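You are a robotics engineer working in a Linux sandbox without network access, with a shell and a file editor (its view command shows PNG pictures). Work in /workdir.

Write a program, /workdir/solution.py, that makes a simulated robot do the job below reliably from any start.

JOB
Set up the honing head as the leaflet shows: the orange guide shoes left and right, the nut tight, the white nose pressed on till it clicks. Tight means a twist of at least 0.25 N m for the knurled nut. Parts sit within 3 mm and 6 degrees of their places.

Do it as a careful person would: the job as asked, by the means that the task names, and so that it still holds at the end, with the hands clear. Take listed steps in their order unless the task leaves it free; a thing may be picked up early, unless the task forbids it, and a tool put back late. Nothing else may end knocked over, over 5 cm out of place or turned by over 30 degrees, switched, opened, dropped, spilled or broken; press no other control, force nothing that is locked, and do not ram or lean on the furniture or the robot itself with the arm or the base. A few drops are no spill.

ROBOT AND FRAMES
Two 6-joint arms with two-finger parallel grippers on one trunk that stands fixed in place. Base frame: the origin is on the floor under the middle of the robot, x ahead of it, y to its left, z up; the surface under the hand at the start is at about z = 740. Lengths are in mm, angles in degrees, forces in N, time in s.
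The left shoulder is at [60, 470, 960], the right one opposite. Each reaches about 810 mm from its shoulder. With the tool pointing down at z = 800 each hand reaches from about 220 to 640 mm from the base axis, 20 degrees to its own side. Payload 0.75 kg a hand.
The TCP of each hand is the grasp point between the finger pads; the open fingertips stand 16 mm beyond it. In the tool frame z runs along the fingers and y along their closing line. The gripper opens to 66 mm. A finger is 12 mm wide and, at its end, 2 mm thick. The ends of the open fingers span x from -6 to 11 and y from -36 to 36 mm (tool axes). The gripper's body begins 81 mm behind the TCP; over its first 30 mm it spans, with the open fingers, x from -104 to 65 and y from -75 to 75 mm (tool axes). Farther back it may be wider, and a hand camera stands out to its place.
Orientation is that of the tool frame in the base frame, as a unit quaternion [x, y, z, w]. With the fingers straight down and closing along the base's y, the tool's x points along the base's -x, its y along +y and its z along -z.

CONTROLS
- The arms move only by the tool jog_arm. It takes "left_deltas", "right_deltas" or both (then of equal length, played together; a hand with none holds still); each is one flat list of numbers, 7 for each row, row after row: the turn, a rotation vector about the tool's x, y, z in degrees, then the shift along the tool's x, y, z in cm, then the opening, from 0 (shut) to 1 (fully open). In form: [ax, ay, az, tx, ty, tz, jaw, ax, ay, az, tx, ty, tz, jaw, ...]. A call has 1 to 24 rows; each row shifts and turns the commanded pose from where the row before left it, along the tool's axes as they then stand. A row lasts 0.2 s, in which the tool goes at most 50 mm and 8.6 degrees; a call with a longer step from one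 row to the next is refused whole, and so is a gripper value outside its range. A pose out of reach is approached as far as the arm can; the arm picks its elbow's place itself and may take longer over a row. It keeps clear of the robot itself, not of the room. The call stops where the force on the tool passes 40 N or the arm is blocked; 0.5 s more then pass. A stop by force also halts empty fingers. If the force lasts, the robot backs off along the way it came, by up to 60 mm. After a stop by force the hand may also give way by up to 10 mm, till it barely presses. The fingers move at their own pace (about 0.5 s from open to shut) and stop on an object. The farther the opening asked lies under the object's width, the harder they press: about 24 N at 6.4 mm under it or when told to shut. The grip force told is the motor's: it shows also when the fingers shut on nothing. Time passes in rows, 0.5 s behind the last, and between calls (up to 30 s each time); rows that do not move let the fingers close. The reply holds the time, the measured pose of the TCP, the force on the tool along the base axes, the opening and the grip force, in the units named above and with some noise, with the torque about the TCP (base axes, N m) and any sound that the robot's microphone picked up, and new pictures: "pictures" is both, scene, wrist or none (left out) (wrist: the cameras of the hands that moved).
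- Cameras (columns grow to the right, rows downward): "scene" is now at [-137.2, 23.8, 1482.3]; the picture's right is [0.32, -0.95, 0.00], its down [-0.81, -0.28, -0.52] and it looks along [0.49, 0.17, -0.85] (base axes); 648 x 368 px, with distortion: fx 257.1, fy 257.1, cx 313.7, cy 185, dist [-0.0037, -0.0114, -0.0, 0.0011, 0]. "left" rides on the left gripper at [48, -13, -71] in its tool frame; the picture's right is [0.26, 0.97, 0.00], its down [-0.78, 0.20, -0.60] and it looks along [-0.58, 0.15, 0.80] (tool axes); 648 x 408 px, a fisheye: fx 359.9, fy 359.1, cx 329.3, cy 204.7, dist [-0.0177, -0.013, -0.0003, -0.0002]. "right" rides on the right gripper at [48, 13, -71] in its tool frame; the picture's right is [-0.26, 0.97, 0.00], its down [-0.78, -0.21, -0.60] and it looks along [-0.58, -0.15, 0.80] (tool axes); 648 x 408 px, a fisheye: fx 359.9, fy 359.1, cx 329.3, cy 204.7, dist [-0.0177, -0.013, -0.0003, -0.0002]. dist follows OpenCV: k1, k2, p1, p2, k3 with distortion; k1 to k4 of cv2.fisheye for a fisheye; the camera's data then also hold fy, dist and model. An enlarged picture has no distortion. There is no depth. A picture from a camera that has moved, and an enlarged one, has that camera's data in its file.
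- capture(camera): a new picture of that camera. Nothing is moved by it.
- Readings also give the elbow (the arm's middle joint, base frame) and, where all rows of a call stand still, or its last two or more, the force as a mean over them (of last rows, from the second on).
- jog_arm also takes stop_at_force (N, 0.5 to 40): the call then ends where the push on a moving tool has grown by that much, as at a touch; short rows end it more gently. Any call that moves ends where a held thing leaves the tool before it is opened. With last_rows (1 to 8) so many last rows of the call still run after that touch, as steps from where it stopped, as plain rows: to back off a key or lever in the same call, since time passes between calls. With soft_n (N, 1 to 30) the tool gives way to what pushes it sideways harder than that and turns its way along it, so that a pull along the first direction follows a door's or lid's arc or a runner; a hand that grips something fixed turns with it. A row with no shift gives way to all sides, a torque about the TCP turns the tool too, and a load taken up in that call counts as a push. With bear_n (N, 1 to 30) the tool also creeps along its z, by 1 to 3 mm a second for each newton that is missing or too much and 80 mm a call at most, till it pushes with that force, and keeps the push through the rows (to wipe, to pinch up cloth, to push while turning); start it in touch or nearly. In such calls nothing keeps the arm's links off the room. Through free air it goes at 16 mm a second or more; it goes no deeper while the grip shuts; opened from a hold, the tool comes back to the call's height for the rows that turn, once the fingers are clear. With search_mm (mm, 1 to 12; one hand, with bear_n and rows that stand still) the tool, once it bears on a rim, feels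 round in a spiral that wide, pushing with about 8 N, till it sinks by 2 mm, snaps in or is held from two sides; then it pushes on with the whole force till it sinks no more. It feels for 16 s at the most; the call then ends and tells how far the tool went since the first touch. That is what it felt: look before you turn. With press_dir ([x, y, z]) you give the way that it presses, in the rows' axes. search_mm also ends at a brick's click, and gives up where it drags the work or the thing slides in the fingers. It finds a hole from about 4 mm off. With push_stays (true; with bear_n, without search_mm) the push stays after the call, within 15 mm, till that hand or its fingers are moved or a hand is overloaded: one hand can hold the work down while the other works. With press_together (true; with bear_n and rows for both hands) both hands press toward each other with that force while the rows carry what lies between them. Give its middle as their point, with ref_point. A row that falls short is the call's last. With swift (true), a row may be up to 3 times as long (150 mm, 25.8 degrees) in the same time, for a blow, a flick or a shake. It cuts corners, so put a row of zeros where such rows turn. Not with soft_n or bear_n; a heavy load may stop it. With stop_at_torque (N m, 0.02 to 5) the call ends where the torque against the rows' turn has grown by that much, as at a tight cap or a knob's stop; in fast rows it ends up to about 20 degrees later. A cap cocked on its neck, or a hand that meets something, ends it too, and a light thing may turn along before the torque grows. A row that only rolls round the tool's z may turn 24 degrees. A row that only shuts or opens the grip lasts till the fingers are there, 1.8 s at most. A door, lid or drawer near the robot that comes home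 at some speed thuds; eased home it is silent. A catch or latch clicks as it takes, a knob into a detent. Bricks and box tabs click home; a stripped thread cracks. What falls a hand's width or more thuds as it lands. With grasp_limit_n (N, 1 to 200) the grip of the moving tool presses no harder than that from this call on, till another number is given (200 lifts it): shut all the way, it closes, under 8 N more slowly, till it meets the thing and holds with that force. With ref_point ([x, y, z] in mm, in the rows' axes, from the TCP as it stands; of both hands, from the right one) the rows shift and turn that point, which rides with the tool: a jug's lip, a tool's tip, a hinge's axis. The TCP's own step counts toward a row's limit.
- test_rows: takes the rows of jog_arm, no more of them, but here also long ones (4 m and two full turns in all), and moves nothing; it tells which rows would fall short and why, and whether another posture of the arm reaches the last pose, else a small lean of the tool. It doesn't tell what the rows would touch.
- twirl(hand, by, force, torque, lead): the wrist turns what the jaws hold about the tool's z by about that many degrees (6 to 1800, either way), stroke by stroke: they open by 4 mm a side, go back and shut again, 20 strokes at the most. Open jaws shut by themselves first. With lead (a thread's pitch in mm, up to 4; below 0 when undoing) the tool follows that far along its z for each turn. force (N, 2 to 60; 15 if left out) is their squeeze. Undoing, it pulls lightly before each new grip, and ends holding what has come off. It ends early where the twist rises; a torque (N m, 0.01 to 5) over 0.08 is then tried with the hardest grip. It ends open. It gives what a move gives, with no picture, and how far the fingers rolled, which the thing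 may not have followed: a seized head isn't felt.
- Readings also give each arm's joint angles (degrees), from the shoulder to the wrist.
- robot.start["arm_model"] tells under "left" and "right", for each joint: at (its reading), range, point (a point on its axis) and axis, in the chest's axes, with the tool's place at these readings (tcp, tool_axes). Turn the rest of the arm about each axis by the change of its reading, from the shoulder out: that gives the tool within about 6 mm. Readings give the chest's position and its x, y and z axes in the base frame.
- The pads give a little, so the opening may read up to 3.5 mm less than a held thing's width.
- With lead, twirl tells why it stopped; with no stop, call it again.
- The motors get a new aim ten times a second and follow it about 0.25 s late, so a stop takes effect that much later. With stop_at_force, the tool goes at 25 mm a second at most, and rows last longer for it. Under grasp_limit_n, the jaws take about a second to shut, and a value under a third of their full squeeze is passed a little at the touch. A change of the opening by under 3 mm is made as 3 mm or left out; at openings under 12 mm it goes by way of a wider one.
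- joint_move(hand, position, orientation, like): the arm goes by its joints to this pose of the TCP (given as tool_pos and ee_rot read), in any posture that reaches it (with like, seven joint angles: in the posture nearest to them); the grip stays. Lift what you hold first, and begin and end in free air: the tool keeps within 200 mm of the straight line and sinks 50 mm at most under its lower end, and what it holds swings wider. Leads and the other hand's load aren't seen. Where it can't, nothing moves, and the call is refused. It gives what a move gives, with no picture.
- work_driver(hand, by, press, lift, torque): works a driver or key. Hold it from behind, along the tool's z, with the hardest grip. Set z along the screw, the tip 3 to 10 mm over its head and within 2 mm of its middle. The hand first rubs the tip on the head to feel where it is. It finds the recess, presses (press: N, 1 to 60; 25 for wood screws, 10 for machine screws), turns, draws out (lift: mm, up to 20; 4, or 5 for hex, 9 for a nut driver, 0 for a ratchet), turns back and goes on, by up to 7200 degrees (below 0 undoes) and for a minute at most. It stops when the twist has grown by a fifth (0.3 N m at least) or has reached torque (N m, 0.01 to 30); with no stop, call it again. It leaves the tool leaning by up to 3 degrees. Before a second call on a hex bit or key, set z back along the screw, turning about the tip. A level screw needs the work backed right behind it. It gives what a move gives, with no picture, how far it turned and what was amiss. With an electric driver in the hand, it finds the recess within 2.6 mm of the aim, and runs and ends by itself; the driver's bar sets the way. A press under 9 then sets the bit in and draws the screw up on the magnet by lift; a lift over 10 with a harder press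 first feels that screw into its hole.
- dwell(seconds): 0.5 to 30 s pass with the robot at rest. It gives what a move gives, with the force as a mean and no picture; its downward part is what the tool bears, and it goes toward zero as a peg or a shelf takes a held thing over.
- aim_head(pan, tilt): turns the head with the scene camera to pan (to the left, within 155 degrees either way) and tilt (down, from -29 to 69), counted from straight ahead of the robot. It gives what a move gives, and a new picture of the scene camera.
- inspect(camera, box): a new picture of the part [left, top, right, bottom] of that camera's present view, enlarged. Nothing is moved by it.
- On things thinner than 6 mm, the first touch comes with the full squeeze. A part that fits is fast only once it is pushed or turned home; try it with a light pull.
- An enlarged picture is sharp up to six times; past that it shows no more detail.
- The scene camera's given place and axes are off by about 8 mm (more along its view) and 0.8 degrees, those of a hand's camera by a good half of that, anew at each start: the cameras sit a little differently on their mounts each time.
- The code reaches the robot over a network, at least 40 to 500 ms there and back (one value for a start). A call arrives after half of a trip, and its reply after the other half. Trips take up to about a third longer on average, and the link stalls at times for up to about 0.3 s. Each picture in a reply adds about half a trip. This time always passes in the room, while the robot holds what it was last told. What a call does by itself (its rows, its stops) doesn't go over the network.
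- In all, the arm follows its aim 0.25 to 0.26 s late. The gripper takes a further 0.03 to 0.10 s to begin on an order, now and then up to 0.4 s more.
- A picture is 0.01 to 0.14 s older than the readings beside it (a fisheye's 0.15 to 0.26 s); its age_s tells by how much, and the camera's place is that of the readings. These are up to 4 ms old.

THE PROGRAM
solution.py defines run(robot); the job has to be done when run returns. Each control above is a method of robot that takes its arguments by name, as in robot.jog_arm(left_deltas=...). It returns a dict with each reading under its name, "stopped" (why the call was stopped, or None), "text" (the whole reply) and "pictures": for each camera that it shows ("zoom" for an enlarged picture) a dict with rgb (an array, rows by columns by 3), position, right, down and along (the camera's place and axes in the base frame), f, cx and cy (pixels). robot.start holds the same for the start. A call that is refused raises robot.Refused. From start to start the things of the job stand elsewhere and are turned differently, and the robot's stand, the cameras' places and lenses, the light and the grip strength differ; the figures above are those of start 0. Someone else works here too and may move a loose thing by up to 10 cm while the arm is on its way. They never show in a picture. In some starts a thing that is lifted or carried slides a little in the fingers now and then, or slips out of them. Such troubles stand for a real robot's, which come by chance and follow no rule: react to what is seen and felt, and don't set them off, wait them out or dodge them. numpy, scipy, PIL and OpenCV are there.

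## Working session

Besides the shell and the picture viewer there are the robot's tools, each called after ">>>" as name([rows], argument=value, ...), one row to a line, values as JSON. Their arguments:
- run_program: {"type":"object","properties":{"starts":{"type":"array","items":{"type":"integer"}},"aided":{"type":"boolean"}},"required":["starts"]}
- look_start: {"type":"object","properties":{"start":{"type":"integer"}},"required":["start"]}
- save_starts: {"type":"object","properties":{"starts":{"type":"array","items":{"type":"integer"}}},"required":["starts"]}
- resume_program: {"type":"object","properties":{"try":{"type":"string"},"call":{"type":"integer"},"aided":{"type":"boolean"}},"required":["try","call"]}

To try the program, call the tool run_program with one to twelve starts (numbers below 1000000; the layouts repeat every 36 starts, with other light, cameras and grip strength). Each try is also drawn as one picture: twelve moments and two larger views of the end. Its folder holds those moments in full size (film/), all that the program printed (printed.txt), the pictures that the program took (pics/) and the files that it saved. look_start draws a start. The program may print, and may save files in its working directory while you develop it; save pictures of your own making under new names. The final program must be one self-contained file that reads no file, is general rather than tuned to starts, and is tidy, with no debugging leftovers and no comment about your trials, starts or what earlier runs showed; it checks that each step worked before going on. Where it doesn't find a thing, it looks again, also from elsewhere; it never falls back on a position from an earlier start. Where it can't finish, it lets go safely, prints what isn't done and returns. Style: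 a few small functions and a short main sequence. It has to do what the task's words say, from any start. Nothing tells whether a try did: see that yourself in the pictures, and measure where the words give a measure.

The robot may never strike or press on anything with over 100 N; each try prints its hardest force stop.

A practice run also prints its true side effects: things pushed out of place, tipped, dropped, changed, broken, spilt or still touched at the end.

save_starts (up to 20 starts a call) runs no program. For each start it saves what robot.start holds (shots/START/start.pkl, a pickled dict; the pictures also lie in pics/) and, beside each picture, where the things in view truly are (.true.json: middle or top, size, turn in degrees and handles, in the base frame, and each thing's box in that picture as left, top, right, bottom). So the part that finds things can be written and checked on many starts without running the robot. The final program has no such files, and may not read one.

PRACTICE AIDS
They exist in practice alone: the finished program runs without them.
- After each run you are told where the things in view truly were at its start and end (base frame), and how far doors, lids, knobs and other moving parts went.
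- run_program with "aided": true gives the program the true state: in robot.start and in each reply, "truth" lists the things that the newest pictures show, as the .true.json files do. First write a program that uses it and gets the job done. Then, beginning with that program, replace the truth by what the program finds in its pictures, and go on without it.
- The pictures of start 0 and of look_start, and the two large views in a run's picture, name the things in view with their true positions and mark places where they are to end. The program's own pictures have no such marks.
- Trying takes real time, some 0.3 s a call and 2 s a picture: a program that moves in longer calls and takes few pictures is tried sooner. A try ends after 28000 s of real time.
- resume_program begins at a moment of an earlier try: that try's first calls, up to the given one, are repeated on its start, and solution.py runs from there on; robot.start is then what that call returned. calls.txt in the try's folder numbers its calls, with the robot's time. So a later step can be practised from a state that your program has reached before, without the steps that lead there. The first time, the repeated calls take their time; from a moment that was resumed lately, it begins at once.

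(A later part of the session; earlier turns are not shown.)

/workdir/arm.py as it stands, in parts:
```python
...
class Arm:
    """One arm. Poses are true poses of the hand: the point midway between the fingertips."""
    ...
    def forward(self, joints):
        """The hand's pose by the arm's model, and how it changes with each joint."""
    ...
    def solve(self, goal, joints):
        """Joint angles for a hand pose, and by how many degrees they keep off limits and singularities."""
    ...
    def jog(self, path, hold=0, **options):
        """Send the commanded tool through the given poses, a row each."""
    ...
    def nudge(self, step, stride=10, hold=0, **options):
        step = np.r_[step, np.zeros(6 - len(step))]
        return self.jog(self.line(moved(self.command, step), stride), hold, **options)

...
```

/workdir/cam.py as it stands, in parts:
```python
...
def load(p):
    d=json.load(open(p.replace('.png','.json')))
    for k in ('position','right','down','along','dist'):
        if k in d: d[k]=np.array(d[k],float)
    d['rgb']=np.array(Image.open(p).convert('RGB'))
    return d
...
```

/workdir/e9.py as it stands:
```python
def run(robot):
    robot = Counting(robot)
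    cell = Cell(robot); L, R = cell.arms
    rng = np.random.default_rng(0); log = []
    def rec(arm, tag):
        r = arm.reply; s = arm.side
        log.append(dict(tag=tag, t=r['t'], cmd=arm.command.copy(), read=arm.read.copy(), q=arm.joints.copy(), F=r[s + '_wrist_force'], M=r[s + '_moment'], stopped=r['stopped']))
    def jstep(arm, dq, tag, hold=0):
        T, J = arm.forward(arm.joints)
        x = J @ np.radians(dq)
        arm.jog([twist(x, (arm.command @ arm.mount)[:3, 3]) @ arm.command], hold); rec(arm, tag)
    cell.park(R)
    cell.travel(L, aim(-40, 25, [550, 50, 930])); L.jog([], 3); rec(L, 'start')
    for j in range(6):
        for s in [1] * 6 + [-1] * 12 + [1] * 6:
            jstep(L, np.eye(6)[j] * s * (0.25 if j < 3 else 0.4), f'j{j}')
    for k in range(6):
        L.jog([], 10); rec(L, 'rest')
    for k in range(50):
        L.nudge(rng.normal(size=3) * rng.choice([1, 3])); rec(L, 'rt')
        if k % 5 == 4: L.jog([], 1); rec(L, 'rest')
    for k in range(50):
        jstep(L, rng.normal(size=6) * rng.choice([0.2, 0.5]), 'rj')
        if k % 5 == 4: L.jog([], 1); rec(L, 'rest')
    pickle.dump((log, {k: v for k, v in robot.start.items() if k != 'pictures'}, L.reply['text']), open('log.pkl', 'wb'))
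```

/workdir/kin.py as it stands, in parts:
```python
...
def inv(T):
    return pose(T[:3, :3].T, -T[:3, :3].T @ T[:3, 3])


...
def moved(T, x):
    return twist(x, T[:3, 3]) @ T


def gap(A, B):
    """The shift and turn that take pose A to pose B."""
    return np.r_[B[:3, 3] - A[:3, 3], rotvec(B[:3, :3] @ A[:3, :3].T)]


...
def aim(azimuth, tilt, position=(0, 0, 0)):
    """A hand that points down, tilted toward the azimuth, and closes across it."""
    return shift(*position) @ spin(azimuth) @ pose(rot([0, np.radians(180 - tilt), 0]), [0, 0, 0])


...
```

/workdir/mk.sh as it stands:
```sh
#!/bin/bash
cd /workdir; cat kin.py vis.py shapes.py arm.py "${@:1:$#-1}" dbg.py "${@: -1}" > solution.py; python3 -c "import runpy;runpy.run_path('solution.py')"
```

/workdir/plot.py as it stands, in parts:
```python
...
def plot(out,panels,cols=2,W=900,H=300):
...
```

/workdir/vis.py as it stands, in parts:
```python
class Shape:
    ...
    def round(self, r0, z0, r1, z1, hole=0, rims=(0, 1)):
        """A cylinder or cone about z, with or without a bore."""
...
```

>>> run_program(starts=[0])

```text
start 0: the program crashed; ended at 195 s after 194 calls; force stops 0; side effects: none; picture: runs/014_start0/film.png
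truly, at the start (base frame, mm): lower keeper ring middle [451.0, 143.0, 745.0], turned -109.0 degrees; honing stone middle [580.0, -88.0, 774.0], turned -180.0 degrees; honing stone middle [580.0, -132.0, 774.0], turned -180.0 degrees; honing stone middle [580.0, -177.0, 774.0], turned -180.0 degrees; honing stone middle [580.0, -223.0, 774.0], turned -180.0 degrees; guide shoe middle [580.0, -268.0, 774.0], turned -180.0 degrees; guide shoe middle [580.0, -312.0, 774.0], turned -180.0 degrees; return spring middle [620.0, 262.0, 767.0], turned -90.0 degrees; feed cone middle [620.0, 218.0, 775.0], turned -90.0 degrees; upper keeper ring middle [488.0, 294.0, 745.0], turned -80.0 degrees; knurled nut middle [513.0, -113.0, 746.0], turned -67.0 degrees; pilot nose middle [461.0, -196.0, 753.0], turned -75.0 degrees
truly, at the end (base frame, mm): lower keeper ring middle [451.0, 143.0, 745.0], turned -109.0 degrees; honing stone middle [580.0, -88.0, 774.0], turned -180.0 degrees; honing stone middle [580.0, -132.0, 774.0], turned -180.0 degrees; honing stone middle [580.0, -177.0, 774.0], turned -180.0 degrees; honing stone middle [580.0, -223.0, 774.0], turned -180.0 degrees; guide shoe middle [580.0, -268.0, 774.0], turned -180.0 degrees; guide shoe middle [580.0, -312.0, 774.0], turned -180.0 degrees; return spring middle [620.0, 262.0, 767.0], turned -90.0 degrees; feed cone middle [620.0, 218.0, 775.0], turned -90.0 degrees; upper keeper ring middle [488.0, 294.0, 745.0], turned -80.0 degrees; knurled nut middle [513.0, -113.0, 746.0], turned -67.0 degrees; pilot nose middle [461.0, -196.0, 753.0], turned -75.0 degrees; leaflet middle [751.0, -232.0, 873.0], turned -88.0 degrees
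Traceback (most recent call last):
  File "solution.py", line 920, in run
    L.nudge(rng.normal(size=3) * rng.choice([1, 3])); rec(L, 'rt')
    ~~~~~~~^^^^^^^^^^^^^^^^^^^^^^^^^^^^^^^^^^^^^^^^^
  File "solution.py", line 562, in nudge
    return self.jog(self.line(moved(self.command, step), stride), hold, **options)
                    ~~~~~~~~~^^^^^^^^^^^^^^^^^^^^^^^^^^^^^^^^^^^
  File "solution.py", line 552, in line
    raise Trouble(f"the {self.side} hand can't reach {T[:3, 3].round()}")
<run_path>.Trouble: the left hand can't reach [574.  46. 946.]
```

```bash
cd /workdir && python3 - <<'EOF'
s=open('e9.py').read()
s=s.replace("aim(-40, 25, [550, 50, 930])","aim(-45, 25, [470, -10, 865])")
s=s.replace("    for k in range(50):\n        L.nudge(rng.normal(size=3) * rng.choice([1, 3])); rec(L, 'rt')","    c0 = L.command\n    for k in range(50):\n        L.jog([moved(L.command, np.r_[rng.normal(size=3) * rng.choice([1, 3]) + 0.15 * gap(L.command, c0)[:3], 0, 0, 0])]); rec(L, 'rt')")
s=s.replace("    for k in range(50):\n        jstep(L, rng.normal(size=6) * rng.choice([0.2, 0.5]), 'rj')","    tot = np.zeros(6)\n    for k in range(50):\n        dq = rng.normal(size=6) * rng.choice([0.2, 0.5]) - 0.15 * tot; tot += dq\n        jstep(L, dq, 'rj')")
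open('e9.py','w').write(s)
EOF
./mk.sh cell.py e9.py
```

```text
(no output)
```

>>> run_program(starts=[0])

```text
start 0: the program ran to its end; ended at 269 s after 274 calls; force stops 0; side effects: none; picture: runs/015_start0/film.png
truly, at the start (base frame, mm): lower keeper ring middle [451.0, 143.0, 745.0], turned -109.0 degrees; honing stone middle [580.0, -88.0, 774.0], turned -180.0 degrees; honing stone middle [580.0, -132.0, 774.0], turned -180.0 degrees; honing stone middle [580.0, -177.0, 774.0], turned -180.0 degrees; honing stone middle [580.0, -223.0, 774.0], turned -180.0 degrees; guide shoe middle [580.0, -268.0, 774.0], turned -180.0 degrees; guide shoe middle [580.0, -312.0, 774.0], turned -180.0 degrees; return spring middle [620.0, 262.0, 767.0], turned -90.0 degrees; feed cone middle [620.0, 218.0, 775.0], turned -90.0 degrees; upper keeper ring middle [488.0, 294.0, 745.0], turned -80.0 degrees; knurled nut middle [513.0, -113.0, 746.0], turned -67.0 degrees; pilot nose middle [461.0, -196.0, 753.0], turned -75.0 degrees
truly, at the end (base frame, mm): lower keeper ring middle [451.0, 143.0, 745.0], turned -109.0 degrees; honing stone middle [580.0, -88.0, 774.0], turned -180.0 degrees; honing stone middle [580.0, -132.0, 774.0], turned -180.0 degrees; honing stone middle [580.0, -177.0, 774.0], turned -180.0 degrees; honing stone middle [580.0, -223.0, 774.0], turned -180.0 degrees; guide shoe middle [580.0, -268.0, 774.0], turned -180.0 degrees; guide shoe middle [580.0, -312.0, 774.0], turned -180.0 degrees; return spring middle [620.0, 262.0, 767.0], turned -90.0 degrees; feed cone middle [620.0, 218.0, 775.0], turned -90.0 degrees; upper keeper ring middle [488.0, 294.0, 745.0], turned -80.0 degrees; knurled nut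 middle [513.0, -113.0, 746.0], turned -67.0 degrees; pilot nose middle [461.0, -196.0, 753.0], turned -75.0 degrees; leaflet middle [751.0, -232.0, 873.0], turned -88.0 degrees
```

```bash
cd /workdir && cat plot.py | head -40; cat > i1.py <<'EOF'
exec(open('dev.py').read()); exec(open('arm.py').read())
log,start,text=pickle.load(open('runs/015_start0/log.pkl','rb'))
print(text)
st=pickle.load(open('shots/0/start.pkl','rb'))
class R: start=st
A=Arm(R,'left'); A.mount=np.eye(4)
q0=log[0]['q']; off=inv(A.forward(q0)[0])@log[0]['read']; A.mount=off
def ik(T,q):
    for _ in range(8):
        X,J=A.forward(q); q=q+np.degrees(np.linalg.solve(J,gap(X,T)))
    return q
for e in log:
    e['qm']=ik(e['read'],e['q']); e['qc']=ik(e['cmd'],e['q'])
    X,J=A.forward(e['qm']); J=J.copy(); J[:3]/=1000
    e['tau']=J.T@np.r_[e['F'],e['M']]
pickle.dump(log,open('v/log15.pkl','wb'))
print(q0)
for e in log[:73]:
    print(e['tag'],'c',e['qc']-q0,'q',(e['q']-q0).round(1),'tau',e['tau'].round(1))
EOF
python3 i1.py
```

```text
import numpy as np,cv2
def plot(out,panels,cols=2,W=900,H=300):
    rows=(len(panels)+cols-1)//cols;im=np.full((rows*H,cols*W,3),255,np.uint8)
    for k,ys in enumerate(panels):
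        ox,oy=k%cols*W,k//cols*H;lo=min(np.min(y) for y in ys);hi=max(np.max(y) for y in ys)+1e-9
        Y=lambda v:int(oy+H-10-(v-lo)/(hi-lo)*(H-20))
        st=10**np.floor(np.log10((hi-lo)/2.5));st*= 2 if (hi-lo)/st>14 else 1
        for g in np.arange(np.ceil(lo/st)*st,hi,st):
            cv2.line(im,(ox+40,Y(g)),(ox+W-5,Y(g)),(220,220,220));cv2.putText(im,f'{g:.3g}' if abs(g)>1e-9 else '0',(ox,Y(g)+4),0,0.35,(0,0,0))
        for y,c in zip(ys,[(200,0,0),(0,0,220),(0,150,0),(0,0,0),(200,0,200),(0,160,160)]):
            P=[(int(ox+40+i/max(1,len(y)-1)*(W-50)),Y(v)) for i,v in enumerate(y)]
            cv2.polylines(im,[np.array(P)],False,c,1,cv2.LINE_AA)
            for p in P: cv2.circle(im,p,2,c,-1)
    cv2.imwrite(out,im)
t: 269.4
left_tool_pos: [482.4, -5.4, 873.0]
left_ee_rot: [0.383, 0.897, -0.084, 0.205]
left_wrist_force: [-0.8, 1.5, 0.2]
left_mean force: [-0.14, 0.71, 0.89]
left_moment: [0.14, 0.1, -0.07]
left_grip_width: 66.0
left_grasp_force: 0.1
left_joint angles: [48.9, 46.4, 0.0, 57.2, -2.0, 50.9, 3.6]
left_elbow: [229.9, 275.1, 1124.0]
right_tool_pos: [277.3, -436.7, 955.5]
right_ee_rot: [-0.086, 0.996, 0.007, -0.001]
right_wrist_force: [0.6, 0.0, -0.4]
right_mean force: [0.05, 0.05, -0.09]
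right_moment: [-0.01, -0.02, -0.01]
right_grip_width: 66.0
right_grasp_force: 0.0
right_joint angles: [7.9, -22.7, 0.0, 133.2, 0.9, 69.7, -2.3]
right_elbow: [0.1, -478.2, 1260.1]
left joints allow a turn about the tool's z of: [180.0, -170.0]
chest position: [-0.1, 0.0, 959.9]
chest axes: [[1.0, 0.0, 0.0], [0.0, 1.0, 0.0], [0.0, 0.0, 1.0]]
head pan, tilt: [18.9, 58.6]
[48.6 44.1 60.7 -2.1 50.1  4.3]
start c [ 1.36  0.38 -1.65 -0.62  1.35  1.76] q [0. 0. 0. 0. 0. 0.] tau [-0.2 -1.1 -0.2 -0.1  0.2 -0.1]
j0 c [ 1.61  0.39 -1.67 -0.62  1.37  1.76] q [ 0.   0.   0.5  0.  -0.6  0.3] tau [-0.4 -1.1 -1.4 -0.1 -0.7  0. ]
j0 c [ 1.86  0.41 -1.71 -0.61  1.38  1.76] q [ 0.2  0.   0.7  0.  -0.5  0.3] tau [-0.2  0.4  1.6 -0.   1.1  0. ]
j0 c [ 2.11  0.43 -1.74 -0.61  1.4   1.75] q [ 0.5  0.   0.7  0.1 -0.5  0.3] tau [ 0.2  0.3  1.9  0.   1.4 -0. ]
j0 c [ 2.36  0.45 -1.78 -0.61  1.41  1.75] q [ 0.7  0.   0.7  0.2 -0.5  0.3] tau [-0.1  0.3  1.7 -0.   1.2 -0. ]
j0 c [ 2.6   0.47 -1.81 -0.61  1.43  1.75] q [ 0.9  0.   0.7  0.3 -0.5  0.3] tau [ 0.2 -0.7 -0.3  0.1  0.1  0. ]
j0 c [ 2.85  0.49 -1.85 -0.61  1.45  1.74] q [ 1.1  0.   0.7  0.6 -0.5 -0.2] tau [-0.1 -0.4  0.1  0.   0.2  0.1]
j0 c [ 2.6   0.47 -1.82 -0.61  1.43  1.75] q [ 1.1  0.   0.7  0.3 -0.7 -0.2] tau [-0.1 -0.9 -1.3 -0.1 -0.7 -0. ]
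j0 c [ 2.36  0.46 -1.79 -0.61  1.42  1.75] q [ 1.1  0.1  0.8  0.3 -0.8 -0.2] tau [ 0.3 -1.1 -1.3  0.1 -0.6  0. ]
j0 c [ 2.11  0.45 -1.77 -0.61  1.41  1.75] q [ 1.1  0.1  0.7  0.2 -0.2 -0.2] tau [ 0.3  0.4  2.2  0.1  1.6 -0. ]
j0 c [ 1.86  0.44 -1.76 -0.61  1.41  1.75] q [ 0.7  0.1  0.7  0.3 -0.4 -0.2] tau [ 0.5 -0.2  0.4  0.1  0.4 -0. ]
j0 c [ 1.61  0.43 -1.74 -0.61  1.4   1.76] q [ 0.3  0.1  0.7  0.5 -0.6 -0.2] tau [ 0.4 -0.2  0.3  0.   0.3 -0. ]
j0 c [ 1.36  0.42 -1.72 -0.62  1.39  1.76] q [ 0.   0.1  0.7  0.6 -0.6 -0.3] tau [ 0.5 -1.3 -1.   0.2 -0.3  0.1]
j0 c [ 1.12  0.41 -1.7  -0.62  1.38  1.76] q [ 0.   0.1  0.5  0.  -0.1  0. ] tau [ 0.4  0.7  2.3 -0.   1.6 -0.1]
j0 c [ 0.87  0.4  -1.68 -0.62  1.37  1.77] q [-0.3  0.1  0.5  0.3 -0.1  0. ] tau [0.6 0.4 1.9 0.2 1.4 0. ]
j0 c [ 0.62  0.39 -1.67 -0.62  1.36  1.77] q [-0.5  0.1  0.5  0.4 -0.1  0. ] tau [ 0.6  0.2  1.2  0.1  0.9 -0. ]
j0 c [ 0.37  0.38 -1.65 -0.62  1.36  1.77] q [-0.8  0.2  0.4  0.5 -0.1  0. ] tau [0.1 0.  1.9 0.  1.5 0. ]
j0 c [ 0.12  0.37 -1.63 -0.62  1.35  1.78] q [-1.   0.2  0.4  0.2 -0.3  0. ] tau [ 0.1 -0.6  0.5  0.   0.7 -0.1]
j0 c [-0.12  0.36 -1.62 -0.62  1.34  1.78] q [-1.3  0.2  0.4  0.2 -0.3  0. ] tau [ 0.  -0.6  0.  -0.   0.3  0. ]
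j0 c [ 0.12  0.38 -1.64 -0.62  1.35  1.78] q [-1.3  0.2  0.4  0.3 -0.3  0. ] tau [ 0.3 -0.5  0.2  0.   0.4 -0.1]
j0 c [ 0.37  0.39 -1.67 -0.62  1.37  1.77] q [-1.3  0.2  0.4  0.3 -0.4  0.1] tau [-0.9 -1.2 -1.  -0.3 -0.4 -0.1]
j0 c [ 0.62  0.41 -1.7  -0.62  1.38  1.77] q [-1.1  0.2  0.4  0.4 -0.4  0.1] tau [-0.1 -0.5 -0.4 -0.1 -0.1  0. ]
j0 c [ 0.87  0.43 -1.74 -0.62  1.4   1.77] q [-0.8  0.2  0.5  0.4 -0.4  0.1] tau [-0.1  0.   0.3 -0.1  0.2 -0.1]
j0 c [ 1.12  0.45 -1.77 -0.62  1.41  1.76] q [-0.6  0.2  0.5  0.6 -0.4  0.1] tau [-0.4 -0.3 -0.1 -0.1  0.1  0. ]
j0 c [ 1.37  0.46 -1.8  -0.61  1.43  1.76] q [-0.2  0.2  0.5  0.  -0.1  0.1] tau [ 0.2  0.8  2.1  0.   1.4 -0.1]
j1 c [ 1.36  0.7  -1.79 -0.61  1.42  1.76] q [-0.2  0.2  0.5 -0.1 -0.1  0.1] tau [ 0.  -0.6  0.9 -0.   1.  -0.1]
j1 c [ 1.36  0.95 -1.78 -0.6   1.42  1.75] q [-0.2  0.3  0.4  0.  -0.5  0.2] tau [ 0.2 -0.4  1.2 -0.   1.1 -0.1]
j1 c [ 1.36  1.19 -1.77 -0.59  1.42  1.75] q [-0.2  0.7  0.2  0.3 -0.2  0.2] tau [ 0.  -0.8  0.2 -0.   0.5 -0. ]
j1 c [ 1.36  1.44 -1.77 -0.58  1.42  1.75] q [-0.1  0.7  0.4  0.3 -0.6  0.2] tau [ 0.5 -2.1 -1.6  0.1 -0.5  0. ]
j1 c [ 1.36  1.69 -1.77 -0.57  1.42  1.74] q [-0.1  1.2  0.4  0.1 -0.4  0.2] tau [-0.1 -0.   1.4 -0.1  1.1 -0. ]
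j1 c [ 1.36  1.93 -1.76 -0.57  1.41  1.74] q [-0.1  1.3  0.4  0.3 -0.5  0.2] tau [ 0.5 -0.4  0.2  0.1  0.4  0. ]
j1 c [ 1.36  1.69 -1.77 -0.57  1.42  1.74] q [-0.1  1.3  0.4  0.4 -0.3  0.2] tau [-0.2  0.2  1.5 -0.1  1.1  0. ]
j1 c [ 1.36  1.45 -1.78 -0.58  1.42  1.75] q [-0.1  1.4  0.3  0.4  0.1  0.2] tau [-0.1  0.8  2.9 -0.1  2.  -0. ]
j1 c [ 1.36  1.21 -1.81 -0.59  1.43  1.75] q [-0.1  1.4  0.1  0.4 -0.1  0. ] tau [ 0.2  0.2 -0.5  0.1 -0.4  0.1]
j1 c [ 1.36  0.98 -1.83 -0.6   1.44  1.75] q [-0.1  1.4  0.2  0.3 -0.4  0. ] tau [-0.3 -0.6 -2.1 -0.1 -1.4 -0. ]
j1 c [ 1.36  0.75 -1.86 -0.6   1.45  1.75] q [-0.1  1.4  0.2  0.2 -0.1  0. ] tau [ 0.1  1.2  0.2  0.  -0.3 -0. ]
j1 c [ 1.36  0.52 -1.9  -0.61  1.47  1.76] q [-0.1  1.3  0.2  0.2 -0.2  0. ] tau [ 0.1 -0.1 -2.2 -0.  -1.7 -0. ]
j1 c [ 1.37  0.29 -1.94 -0.62  1.48  1.76] q [-0.1  1.3  0.2  0.2 -0.1  0. ] tau [-0.5  0.7 -1.1 -0.2 -1.1 -0. ]
j1 c [ 1.37  0.07 -1.99 -0.63  1.5   1.76] q [-0.1  1.3  0.2  0.2  0.3  0. ] tau [-0.2  1.8  0.6 -0.1 -0.2 -0. ]
j1 c [ 1.37 -0.15 -2.04 -0.63  1.52  1.76] q [-0.1  0.8  0.2  0.2 -0.3  0. ] tau [ 0.3 -0.1 -2.5  0.1 -2.  -0. ]
j1 c [ 1.37 -0.37 -2.08 -0.64  1.54  1.76] q [-0.1  0.8  0.1  0.2  0.   0. ] tau [-0.4  2.   0.1 -0.1 -0.6 -0. ]
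j1 c [ 1.37 -0.59 -2.13 -0.65  1.56  1.77] q [-0.1  0.5  0.1  0.2  0.1  0. ] tau [-0.5  0.9 -1.6 -0.1 -1.6 -0. ]
j1 c [ 1.37 -0.81 -2.18 -0.65  1.58  1.77] q [-0.1  0.3  0.1  0.2 -0.1  0. ] tau [-0.2  1.3 -0.3 -0.1 -0.7 -0. ]
j1 c [ 1.37 -0.59 -2.14 -0.65  1.56  1.77] q [-0.1  0.3  0.1  0.2 -0.2  0. ] tau [-0.6  0.5 -2.3 -0.1 -1.9  0. ]
j1 c [ 1.37 -0.36 -2.1  -0.64  1.55  1.76] q [-0.1  0.3  0.1  0.2 -0.4  0. ] tau [ 0.1  0.3 -1.1 -0.  -1.  -0. ]
j1 c [ 1.37 -0.13 -2.07 -0.63  1.53  1.76] q [-0.1  0.2  0.1  0.1 -0.3  0. ] tau [ 0.5  0.8 -0.2  0.1 -0.4 -0. ]
j1 c [ 1.37  0.1  -2.04 -0.62  1.52  1.76] q [-0.1  0.2  0.1  0.4 -0.4  0. ] tau [ 0.  -0.3 -0.9 -0.  -0.6  0. ]
j1 c [ 1.36  0.34 -2.02 -0.62  1.51  1.76] q [-0.1  0.2  0.1  0.5 -0.3  0. ] tau [ 0.3 -0.9 -0.6  0.  -0.2 -0. ]
j1 c [ 1.36  0.58 -2.   -0.61  1.51  1.75] q [-0.1  0.2  0.   0.4  0.3  0. ] tau [-0.3  0.2  2.8 -0.   2.2  0. ]
j2 c [ 1.36  0.57 -1.74 -0.6   1.5   1.75] q [-0.1  0.3 -0.1  0.4  0.2  0. ] tau [-0.4 -0.6 -0.7 -0.1 -0.3  0. ]
j2 c [ 1.37  0.56 -1.48 -0.6   1.5   1.75] q [-0.1  0.3  0.1  0.4 -0.1  0. ] tau [-0.  -1.7 -2.  -0.1 -1.  -0. ]
j2 c [ 1.37  0.56 -1.22 -0.59  1.49  1.75] q [-0.1  0.3  0.6  0.4 -0.4  0. ] tau [ 0.2 -1.2 -1.4  0.1 -0.7  0. ]
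j2 c [ 1.37  0.55 -0.95 -0.58  1.49  1.75] q [-0.1  0.3  0.7  0.2  0.2  0. ] tau [-0.6  0.2  1.7 -0.1  1.3 -0. ]
j2 c [ 1.37  0.55 -0.69 -0.58  1.48  1.75] q [-0.1  0.3  1.   0.1 -0.1  0. ] tau [ 0.2 -1.2 -1.6 -0.  -0.8 -0.1]
j2 c [ 1.37  0.54 -0.43 -0.57  1.48  1.75] q [-0.1  0.4  1.1  0.5  0.1  0. ] tau [ 0.4 -0.1  0.9  0.1  0.7  0. ]
j2 c [ 1.37  0.55 -0.7  -0.58  1.48  1.75] q [-0.1  0.4  1.1  0.4  0.2  0. ] tau [ 0.1 -0.1  0.8  0.   0.8 -0. ]
j2 c [ 1.37  0.56 -0.96 -0.58  1.49  1.75] q [-0.1  0.4  1.1  0.2  0.   0. ] tau [ 0.1 -0.2  1.1 -0.   0.9 -0.1]
j2 c [ 1.37  0.57 -1.23 -0.59  1.5   1.75] q [-0.1  0.4  1.1  0.5  0.1  0. ] tau [-0.3  1.3  2.9 -0.   2.   0. ]
j2 c [ 1.37  0.59 -1.51 -0.6   1.5   1.75] q [-0.1  0.4  0.6  0.4  0.1  0. ] tau [ 0.3  0.8  2.7  0.1  2.  -0. ]
j2 c [ 1.36  0.6  -1.78 -0.6   1.51  1.75] q [-0.1  0.4  0.6  0.2  0.   0. ] tau [-0.4  0.9  2.1 -0.1  1.5 -0.1]
j2 c [ 1.36  0.61 -2.05 -0.61  1.52  1.75] q [-0.1  0.4  0.3  0.2  0.1  0. ] tau [-0.2  1.3  2.7 -0.   1.7 -0. ]
j2 c [ 1.36  0.63 -2.32 -0.61  1.53  1.75] q [-0.1  0.4  0.1  0.1  0.1  0. ] tau [-0.3  0.9  2.  -0.1  1.4 -0. ]
j2 c [ 1.36  0.65 -2.6  -0.62  1.54  1.75] q [-0.1  0.4 -0.5  0.1  0.3  0. ] tau [ 0.   0.8  1.9 -0.1  1.3 -0.1]
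j2 c [ 1.36  0.66 -2.87 -0.63  1.54  1.75] q [-0.1  0.4 -0.5  0.2 -0.2  0. ] tau [ 0.  -0.2 -0.1  0.1  0.1  0. ]
j2 c [ 1.36  0.67 -3.14 -0.63  1.55  1.75] q [-0.1  0.4 -0.6  0.2  0.   0. ] tau [-0.1  1.2  2.6  0.   1.7 -0. ]
j2 c [ 1.36  0.69 -3.41 -0.64  1.56  1.75] q [-0.1  0.5 -1.1  0.   0.4  0. ] tau [-0.5  1.1  2.4 -0.1  1.6 -0. ]
j2 c [ 1.36  0.71 -3.69 -0.65  1.57  1.75] q [-0.1  0.5 -1.4  0.5  0.1  0. ] tau [ 0.   0.1  1.3 -0.   1.1 -0. ]
j2 c [ 1.36  0.69 -3.42 -0.64  1.56  1.75] q [-0.1  0.5 -1.4  0.2 -0.1  0. ] tau [-0.5 -1.4 -1.3 -0.1 -0.5 -0. ]
j2 c [ 1.36  0.68 -3.15 -0.63  1.56  1.75] q [-0.1  0.5 -1.3  0.1  0.   0. ] tau [-0.2 -0.7 -0.  -0.   0.2  0. ]
j2 c [ 1.36  0.67 -2.89 -0.63  1.55  1.75] q [-0.1  0.5 -0.7  0.1 -0.4  0. ] tau [ 0.3 -1.  -2.   0.1 -1.2 -0. ]
j2 c [ 1.36  0.66 -2.62 -0.62  1.54  1.75] q [-0.1  0.5 -0.7  0.  -0.1  0. ] tau [-0.5 -1.3 -0.5 -0.1 -0.  -0. ]
j2 c [ 1.36  0.65 -2.35 -0.61  1.54  1.75] q [-0.1  0.5 -0.4  0.  -0.3  0. ] tau [-0.5 -1.4 -2.  -0.1 -1.1 -0. ]
j2 c [ 1.36  0.64 -2.09 -0.61  1.53  1.75] q [-0.1  0.5 -0.4  0.4  0.1  0.1] tau [ 0.1 -1.3 -1.2  0.  -0.5  0.1]
```

```bash
cd /workdir && cat > i2.py <<'EOF'
import pickle,numpy as np
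np.set_printoptions(precision=2,suppress=True,linewidth=200)
log=pickle.load(open('v/log15.pkl','rb'));q0=log[0]['q']
for e in log[143:195]:
    print(e['tag'],e['t'],'c',e['qc']-q0,'q',(e['q']-q0).round(1),'tau',e['tau'].round(1))
EOF
python3 i2.py
```

```text
j5 141.2 c [ 1.36  0.69 -2.11 -0.57  1.52  1.32] q [ 0.   0.7  0.   0.1 -0.1 -0.3] tau [-0.6  0.1  0.8 -0.2  0.5 -0. ]
j5 142.1 c [ 1.36  0.69 -2.11 -0.58  1.52  1.72] q [ 0.   0.7 -0.1  0.2 -0.3 -0.1] tau [-0.2 -0.5 -0.8 -0.2 -0.4 -0.1]
rest 144.9 c [ 1.36  0.69 -2.11 -0.58  1.52  1.72] q [ 0.   0.7  0.   0.2 -0.2 -0.1] tau [ 0.6 -0.1 -0.1  0.1 -0.1 -0. ]
rest 147.6 c [ 1.36  0.69 -2.11 -0.58  1.52  1.72] q [ 0.   0.7  0.   0.2 -0.2 -0.1] tau [-0.3  0.1  0.1 -0.1  0.   0. ]
rest 150.5 c [ 1.36  0.69 -2.11 -0.58  1.52  1.72] q [ 0.   0.7  0.   0.2 -0.2 -0.1] tau [-0.1  0.3 -0.  -0.1 -0.1 -0. ]
rest 153.2 c [ 1.36  0.69 -2.11 -0.58  1.52  1.72] q [ 0.   0.7  0.   0.2 -0.2 -0.1] tau [-0.1  0.2  0.2 -0.1  0.1 -0. ]
rest 155.9 c [ 1.36  0.69 -2.11 -0.58  1.52  1.72] q [ 0.   0.7  0.   0.2 -0.2 -0.1] tau [-0.   0.2  0.2 -0.1  0.  -0. ]
rest 158.6 c [ 1.36  0.69 -2.11 -0.58  1.52  1.72] q [ 0.   0.7  0.   0.2 -0.2 -0.1] tau [ 0.7 -0.3 -0.2  0.1 -0.1 -0. ]
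rt 159.5 c [ 1.36  0.69 -2.25 -0.57  1.65  1.71] q [ 0.   0.7  0.   0.3 -0.2 -0.1] tau [-0.   0.2 -0.  -0.  -0.1 -0. ]
rt 160.4 c [ 1.37  0.46 -2.05 -0.58  1.69  1.74] q [ 0.   0.7  0.   0.3 -0.1 -0.1] tau [-0.8 -0.2 -0.2 -0.2 -0.1  0. ]
rt 161.3 c [ 1.34  0.85 -2.48 -0.56  1.73  1.69] q [ 0.   0.7  0.   0.3  0.  -0.1] tau [ 0.6  0.1  0.7  0.1  0.5 -0. ]
rt 162.3 c [ 1.8   2.25 -4.97 -0.77  2.83  2.19] q [ 0.2  1.5 -2.2  0.2  1.1  0.1] tau [-0.5  1.   3.3 -0.2  2.3 -0.1]
rt 163.2 c [ 1.88  1.98 -4.37 -0.82  2.51  2.32] q [ 0.2  1.7 -2.3  0.1  1.1  0.2] tau [-0.3 -0.6  0.6 -0.1  0.8 -0.1]
rest 164.1 c [ 1.88  1.98 -4.37 -0.82  2.51  2.32] q [ 0.2  1.7 -2.3  0.1  1.1  0.2] tau [-0.3  0.2  1.1 -0.1  0.9 -0.1]
rt 165.0 c [ 1.5   1.4  -3.22 -0.64  1.92  1.87] q [ 0.2  1.7 -1.7  0.1  0.6  0.2] tau [ 0.1 -1.1 -2.2  0.  -1.4  0. ]
rt 165.9 c [ 1.41  1.62 -3.74 -0.58  2.22  1.75] q [ 0.2  1.7 -1.7  0.2  0.6  0.2] tau [0.7 0.2 0.7 0.2 0.5 0. ]
rt 166.9 c [ 1.53  2.12 -4.16 -0.65  2.14  1.9 ] q [ 0.2  1.7 -1.7  0.2  0.6  0.2] tau [0.5 0.3 2.  0.2 1.5 0. ]
rt 167.8 c [ 1.57  1.73 -2.93 -0.7   1.3   2.  ] q [ 0.2  1.7 -1.5  0.2  0.   0.2] tau [ 0.2 -1.5 -2.   0.  -1.1  0. ]
rt 168.7 c [ 1.51  1.43 -2.58 -0.67  1.25  1.94] q [ 0.2  1.7 -1.2  0.2 -0.1  0.2] tau [ 0.1 -1.1 -2.   0.  -1.2  0. ]
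rest 169.6 c [ 1.51  1.43 -2.58 -0.67  1.25  1.94] q [ 0.2  1.7 -1.2  0.2 -0.1  0.2] tau [ 0.4 -0.8 -1.7  0.1 -1.1  0. ]
rt 170.7 c [ 1.51  1.51 -2.84 -0.66  1.43  1.92] q [ 0.2  1.7 -1.1  0.2 -0.1  0.2] tau [-0.2 -1.  -1.7 -0.  -1.   0. ]
rt 171.6 c [ 1.38  2.62 -5.92 -0.52  3.41  1.64] q [ 0.2  1.8 -2.9  0.2  1.5  0.2] tau [0.2 0.6 3.  0.1 2.2 0.1]
rt 172.6 c [ 1.22  2.37 -5.49 -0.44  3.21  1.45] q [ 0.1  1.9 -3.2  0.3  1.6  0. ] tau [ 0.2 -0.4  0.6  0.1  0.8  0. ]
rt 173.5 c [ 0.49  1.4  -4.68 -0.06  3.34  0.56] q [-0.7  1.9 -3.   0.7  1.7 -0.9] tau [-0.4 -0.3 -2.3 -0.1 -1.8  0.1]
rt 174.4 c [ 0.24  1.94 -4.8   0.06  2.92  0.27] q [-0.9  1.9 -2.9  0.9  1.6 -1.3] tau [ 0.1 -0.4 -0.2  0.1  0.   0.1]
rest 175.3 c [ 0.24  1.94 -4.8   0.06  2.92  0.27] q [-0.9  1.9 -2.9  0.9  1.6 -1.3] tau [-0.2 -0.2 -0.3 -0.  -0.1  0.1]
rt 176.2 c [ 0.51  2.79 -6.58 -0.06  3.85  0.56] q [-0.9  2.1 -3.9  0.9  2.2 -1.3] tau [-0.1  1.6  3.6  0.   2.4  0. ]
rt 177.1 c [ 0.4   2.46 -5.19 -0.02  2.79  0.47] q [-0.9  2.1 -3.5  0.9  1.4 -1.3] tau [ 0.1 -1.2 -1.1  0.  -0.4  0. ]
rt 178.0 c [ 0.65  2.25 -5.16 -0.15  2.98  0.78] q [-0.9  2.1 -3.5  0.9  1.4 -1.3] tau [-0.3 -1.1 -1.1 -0.  -0.6 -0. ]
rt 178.9 c [ 0.81  1.6  -3.79 -0.26  2.26  1.  ] q [-0.9  2.1 -2.2  0.8  0.9 -1.2] tau [-0.7 -0.7 -2.2 -0.3 -1.6 -0.1]
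rt 179.8 c [ 0.74  1.69 -3.52 -0.23  1.9   0.94] q [-0.8  2.1 -2.1  0.7  0.7 -1.2] tau [-0.4 -0.6 -2.  -0.2 -1.4 -0.1]
rest 180.8 c [ 0.74  1.69 -3.52 -0.23  1.9   0.94] q [-0.8  2.1 -2.   0.7  0.7 -1.2] tau [-0.4 -0.7 -2.1 -0.2 -1.4 -0.1]
rt 181.7 c [ 0.78  1.35 -3.16 -0.26  1.88  0.99] q [-0.8  2.1 -1.7  0.7  0.6 -1.2] tau [-0.3 -0.2 -2.3 -0.1 -1.8 -0.1]
rt 182.6 c [ 0.7   3.07 -6.02 -0.18  3.02  0.84] q [-0.8  2.4 -3.4  0.7  1.3 -1.2] tau [-0.5  1.9  3.8 -0.1  2.5 -0. ]
rt 183.5 c [ 0.72  2.74 -5.87 -0.18  3.21  0.85] q [-0.8  2.5 -3.5  0.7  1.5 -1.2] tau [-0.1  1.3  2.2 -0.   1.3 -0. ]
rt 184.5 c [ 1.04  2.51 -4.81 -0.38  2.39  1.29] q [-0.6  2.5 -3.2  0.7  1.  -1. ] tau [-0.1 -1.5 -2.  -0.1 -1.1 -0.1]
rt 185.4 c [ 1.15  1.86 -3.82 -0.45  2.05  1.44] q [-0.5  2.5 -2.5  0.6  0.8 -0.8] tau [-0.1 -1.1 -2.4 -0.1 -1.5 -0.1]
rest 186.3 c [ 1.15  1.86 -3.82 -0.45  2.05  1.44] q [-0.5  2.5 -2.5  0.6  0.8 -0.8] tau [ 0.1 -0.4 -2.1 -0.1 -1.5 -0.1]
rt 187.2 c [ 1.02  0.41 -1.   -0.43  0.68  1.35] q [-0.5  1.9  0.   0.6 -0.5 -0.8] tau [ 0.2  0.5 -2.5  0.  -2.1 -0. ]
rt 188.1 c [ 0.97  0.83 -1.72 -0.39  0.98  1.28] q [-0.5  1.8  0.2  0.6 -0.6 -0.8] tau [ 0.2  1.3  0.3  0.  -0.2 -0. ]
rt 189.1 c [ 0.94  0.97 -1.98 -0.37  1.09  1.23] q [-0.5  1.8  0.2  0.6 -0.6 -0.8] tau [ 0.2  1.4  0.3  0.  -0.3 -0. ]
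rt 190.0 c [ 1.2   0.95 -2.14 -0.5   1.28  1.55] q [-0.5  1.7  0.1  0.5 -0.3 -0.7] tau [-0.6  2.1  1.7 -0.1  0.6 -0.1]
rt 190.9 c [ 1.48  1.29 -3.37 -0.62  2.18  1.84] q [-0.2  1.7 -0.9  0.4  0.5 -0.4] tau [-0.2  1.7  2.  -0.1  1.  -0.1]
rest 191.8 c [ 1.48  1.29 -3.37 -0.62  2.18  1.84] q [-0.2  1.7 -1.   0.4  0.6 -0.3] tau [-0.1  1.8  2.  -0.1  0.9 -0.1]
rt 192.7 c [ 1.61  1.1  -3.1  -0.69  2.11  2.01] q [-0.1  1.7 -1.   0.3  0.6 -0.2] tau [-0.3  2.   2.1 -0.1  1.  -0.1]
rt 193.7 c [ 1.6   1.55 -3.97 -0.67  2.53  1.96] q [-0.1  1.7 -1.5  0.3  0.9 -0.2] tau [-0.7  1.2  2.  -0.2  1.2 -0.1]
rt 194.6 c [ 1.56  1.32 -3.65 -0.65  2.44  1.92] q [-0.1  1.7 -1.5  0.3  0.9 -0.2] tau [-0.4  0.7  0.7 -0.1  0.3 -0.1]
rt 195.5 c [ 1.36  1.27 -3.66 -0.55  2.49  1.68] q [-0.1  1.7 -1.6  0.3  0.9 -0.2] tau [ 0.3  0.7  0.6  0.   0.2 -0. ]
rt 196.4 c [ 0.92  1.15 -3.87 -0.3   2.8   1.12] q [-0.2  1.7 -1.6  0.5  1.1 -0.4] tau [ 0.1  1.5  0.7  0.1 -0.   0.1]
rest 197.4 c [ 0.92  1.15 -3.87 -0.3   2.8   1.12] q [-0.3  1.7 -1.6  0.5  1.1 -0.4] tau [ 0.1  1.3  0.5  0.1 -0.1  0.1]
rt 198.3 c [ 1.11  0.92 -3.14 -0.42  2.32  1.37] q [-0.3  1.7 -1.6  0.5  1.  -0.4] tau [ 0.4 -0.4 -1.7  0.1 -1.2  0. ]
rt 199.2 c [ 1.44  0.15 -1.29 -0.63  1.24  1.84] q [-0.2  1.4  0.2  0.4 -0.1 -0.3] tau [-0.4 -0.3 -3.2 -0.2 -2.4 -0.1]
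```

```bash
cd /workdir && cat > i3.py <<'EOF'
exec(open('dev.py').read()); exec(open('arm.py').read())
from scipy.optimize import least_squares
from plot import plot
log=pickle.load(open('v/log15.pkl','rb'))
st=pickle.load(open('shots/0/start.pkl','rb'))
class R: start=st
A=Arm(R,'left'); A.mount=np.eye(4)
L=[e for e in log[150:211]]
print([e['tag'] for e in L][-3:])
qc=np.array([e['qc'] for e in L]); qm=np.array([e['qm'] for e in L]); P=np.array([e['read'][:3,3] for e in L]); q=np.array([e['q'] for e in L])
J=A.forward(qm[0])[1][:3]*np.pi/180
print(J)
def sim(p):
    c,b,x=p[:6],p[6:12],p[12:18]; x=qm[0]+x; out=[]
    for k in range(len(L)):
        x=np.clip(x,qc[k]-c-b,qc[k]-c+b); out.append(x)
    return np.array(out)
def res(p):
    X=sim(p); return np.r_[((X-qm)/0.07).ravel(), (np.diff((X-qm)@J.T,axis=0)/0.3).ravel()]
p0=np.r_[(qc-qm).mean(0),[.25,.8,.6,.2,.3,.3],np.zeros(6)]
r=least_squares(res,p0); print('centre',r.x[:6],'band',r.x[6:12]); X=sim(r.x)
print('rms joint',(X-qm).std(0),'rms step',np.diff((X-qm)@J.T,axis=0).std(0))
plot('v/a.png',[[qc[:,j]-r.x[j],qm[:,j],X[:,j]] for j in range(6)]+[list(((X-qm)@J.T).T)],2,800,260)
EOF
python3 i3.py
```

```text
['rt', 'rt', 'rest']
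[[ -8.13  -1.04  -3.02  -2.01  -2.04   0.  ]
 [ -7.3    1.18   3.42  -1.75   2.42   0.  ]
 [ -0.   -10.93  -6.5   -0.08  -1.46   0.  ]]
centre [ 1.41 -0.31 -2.01 -0.91  1.61  1.92] band [0.27 0.91 0.53 0.11 0.18 0.34]
rms joint [0.03 0.08 0.16 0.08 0.12 0.1 ] rms step [0.34 0.36 0.47]
```

View /workdir/v/a.png

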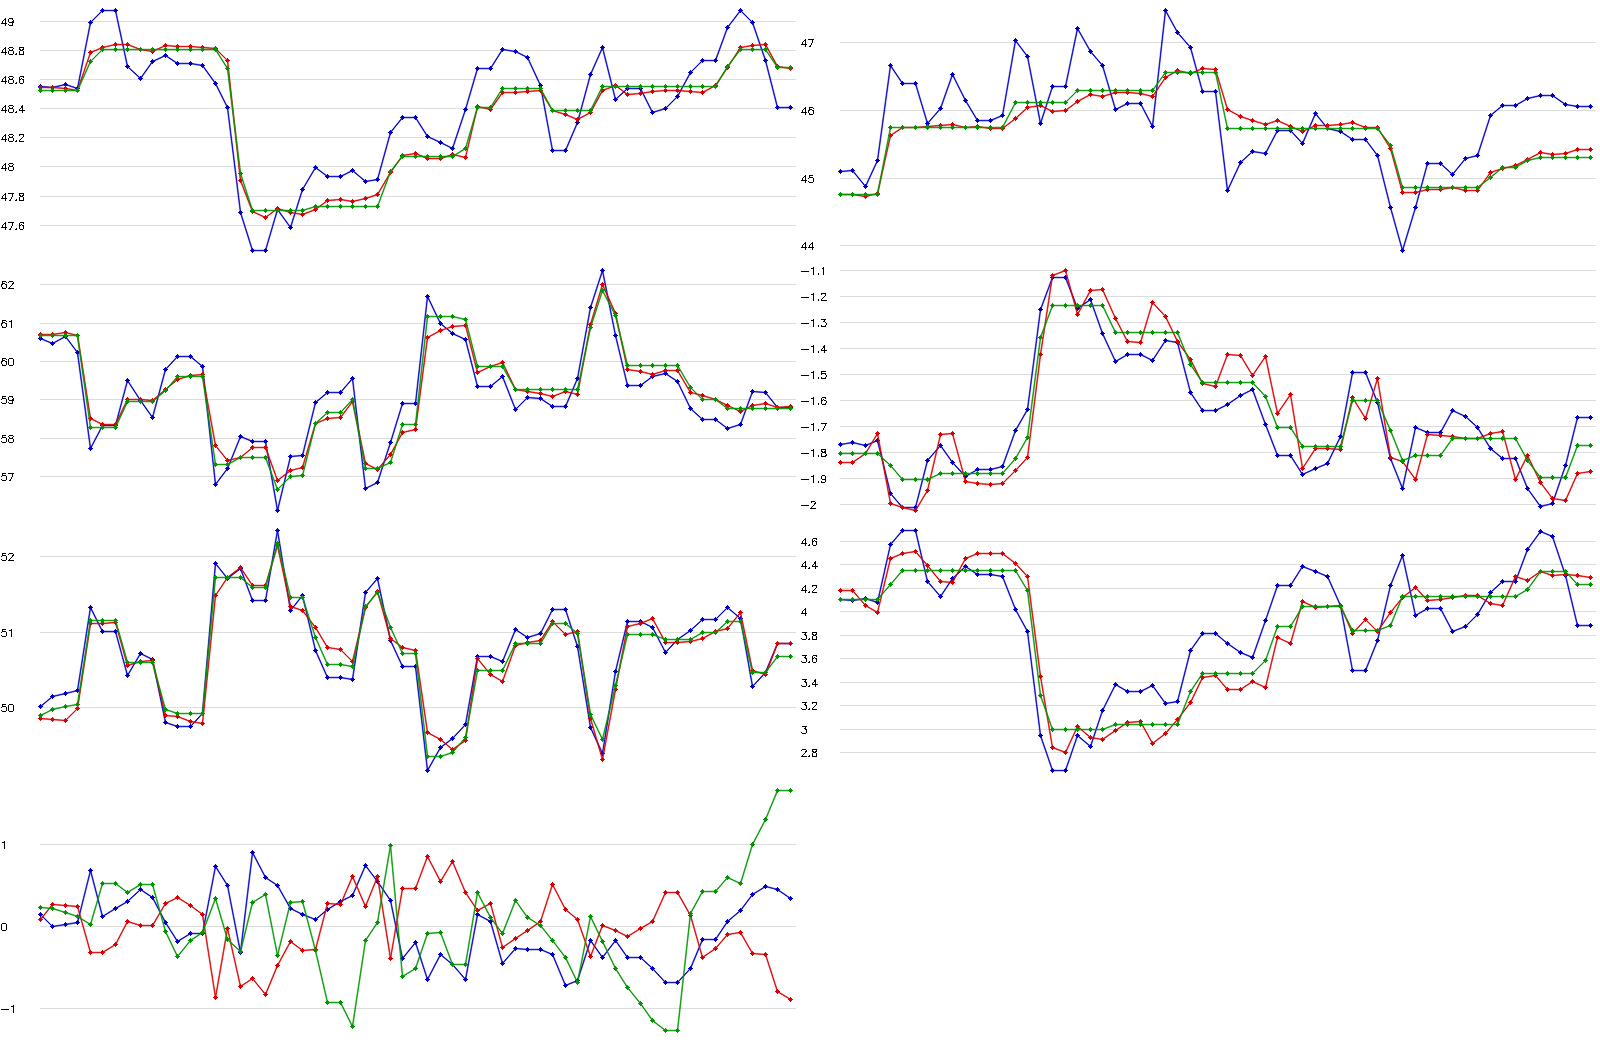

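```bash
cd /workdir
python3 - <<'EOF'
import cv2,numpy as np
ims=[cv2.imread(f'/workdir/runs/013_start3/pics/{n}_zoom.png') for n in ('020','031','102','111')]
ims=[(255*(i/255)**0.6).astype(np.uint8) for i in ims]
cv2.imwrite('/workdir/v/a.png',np.vstack([np.hstack(ims[:2]),np.hstack(ims[2:])]))
EOF
```

```text
(no output)
```

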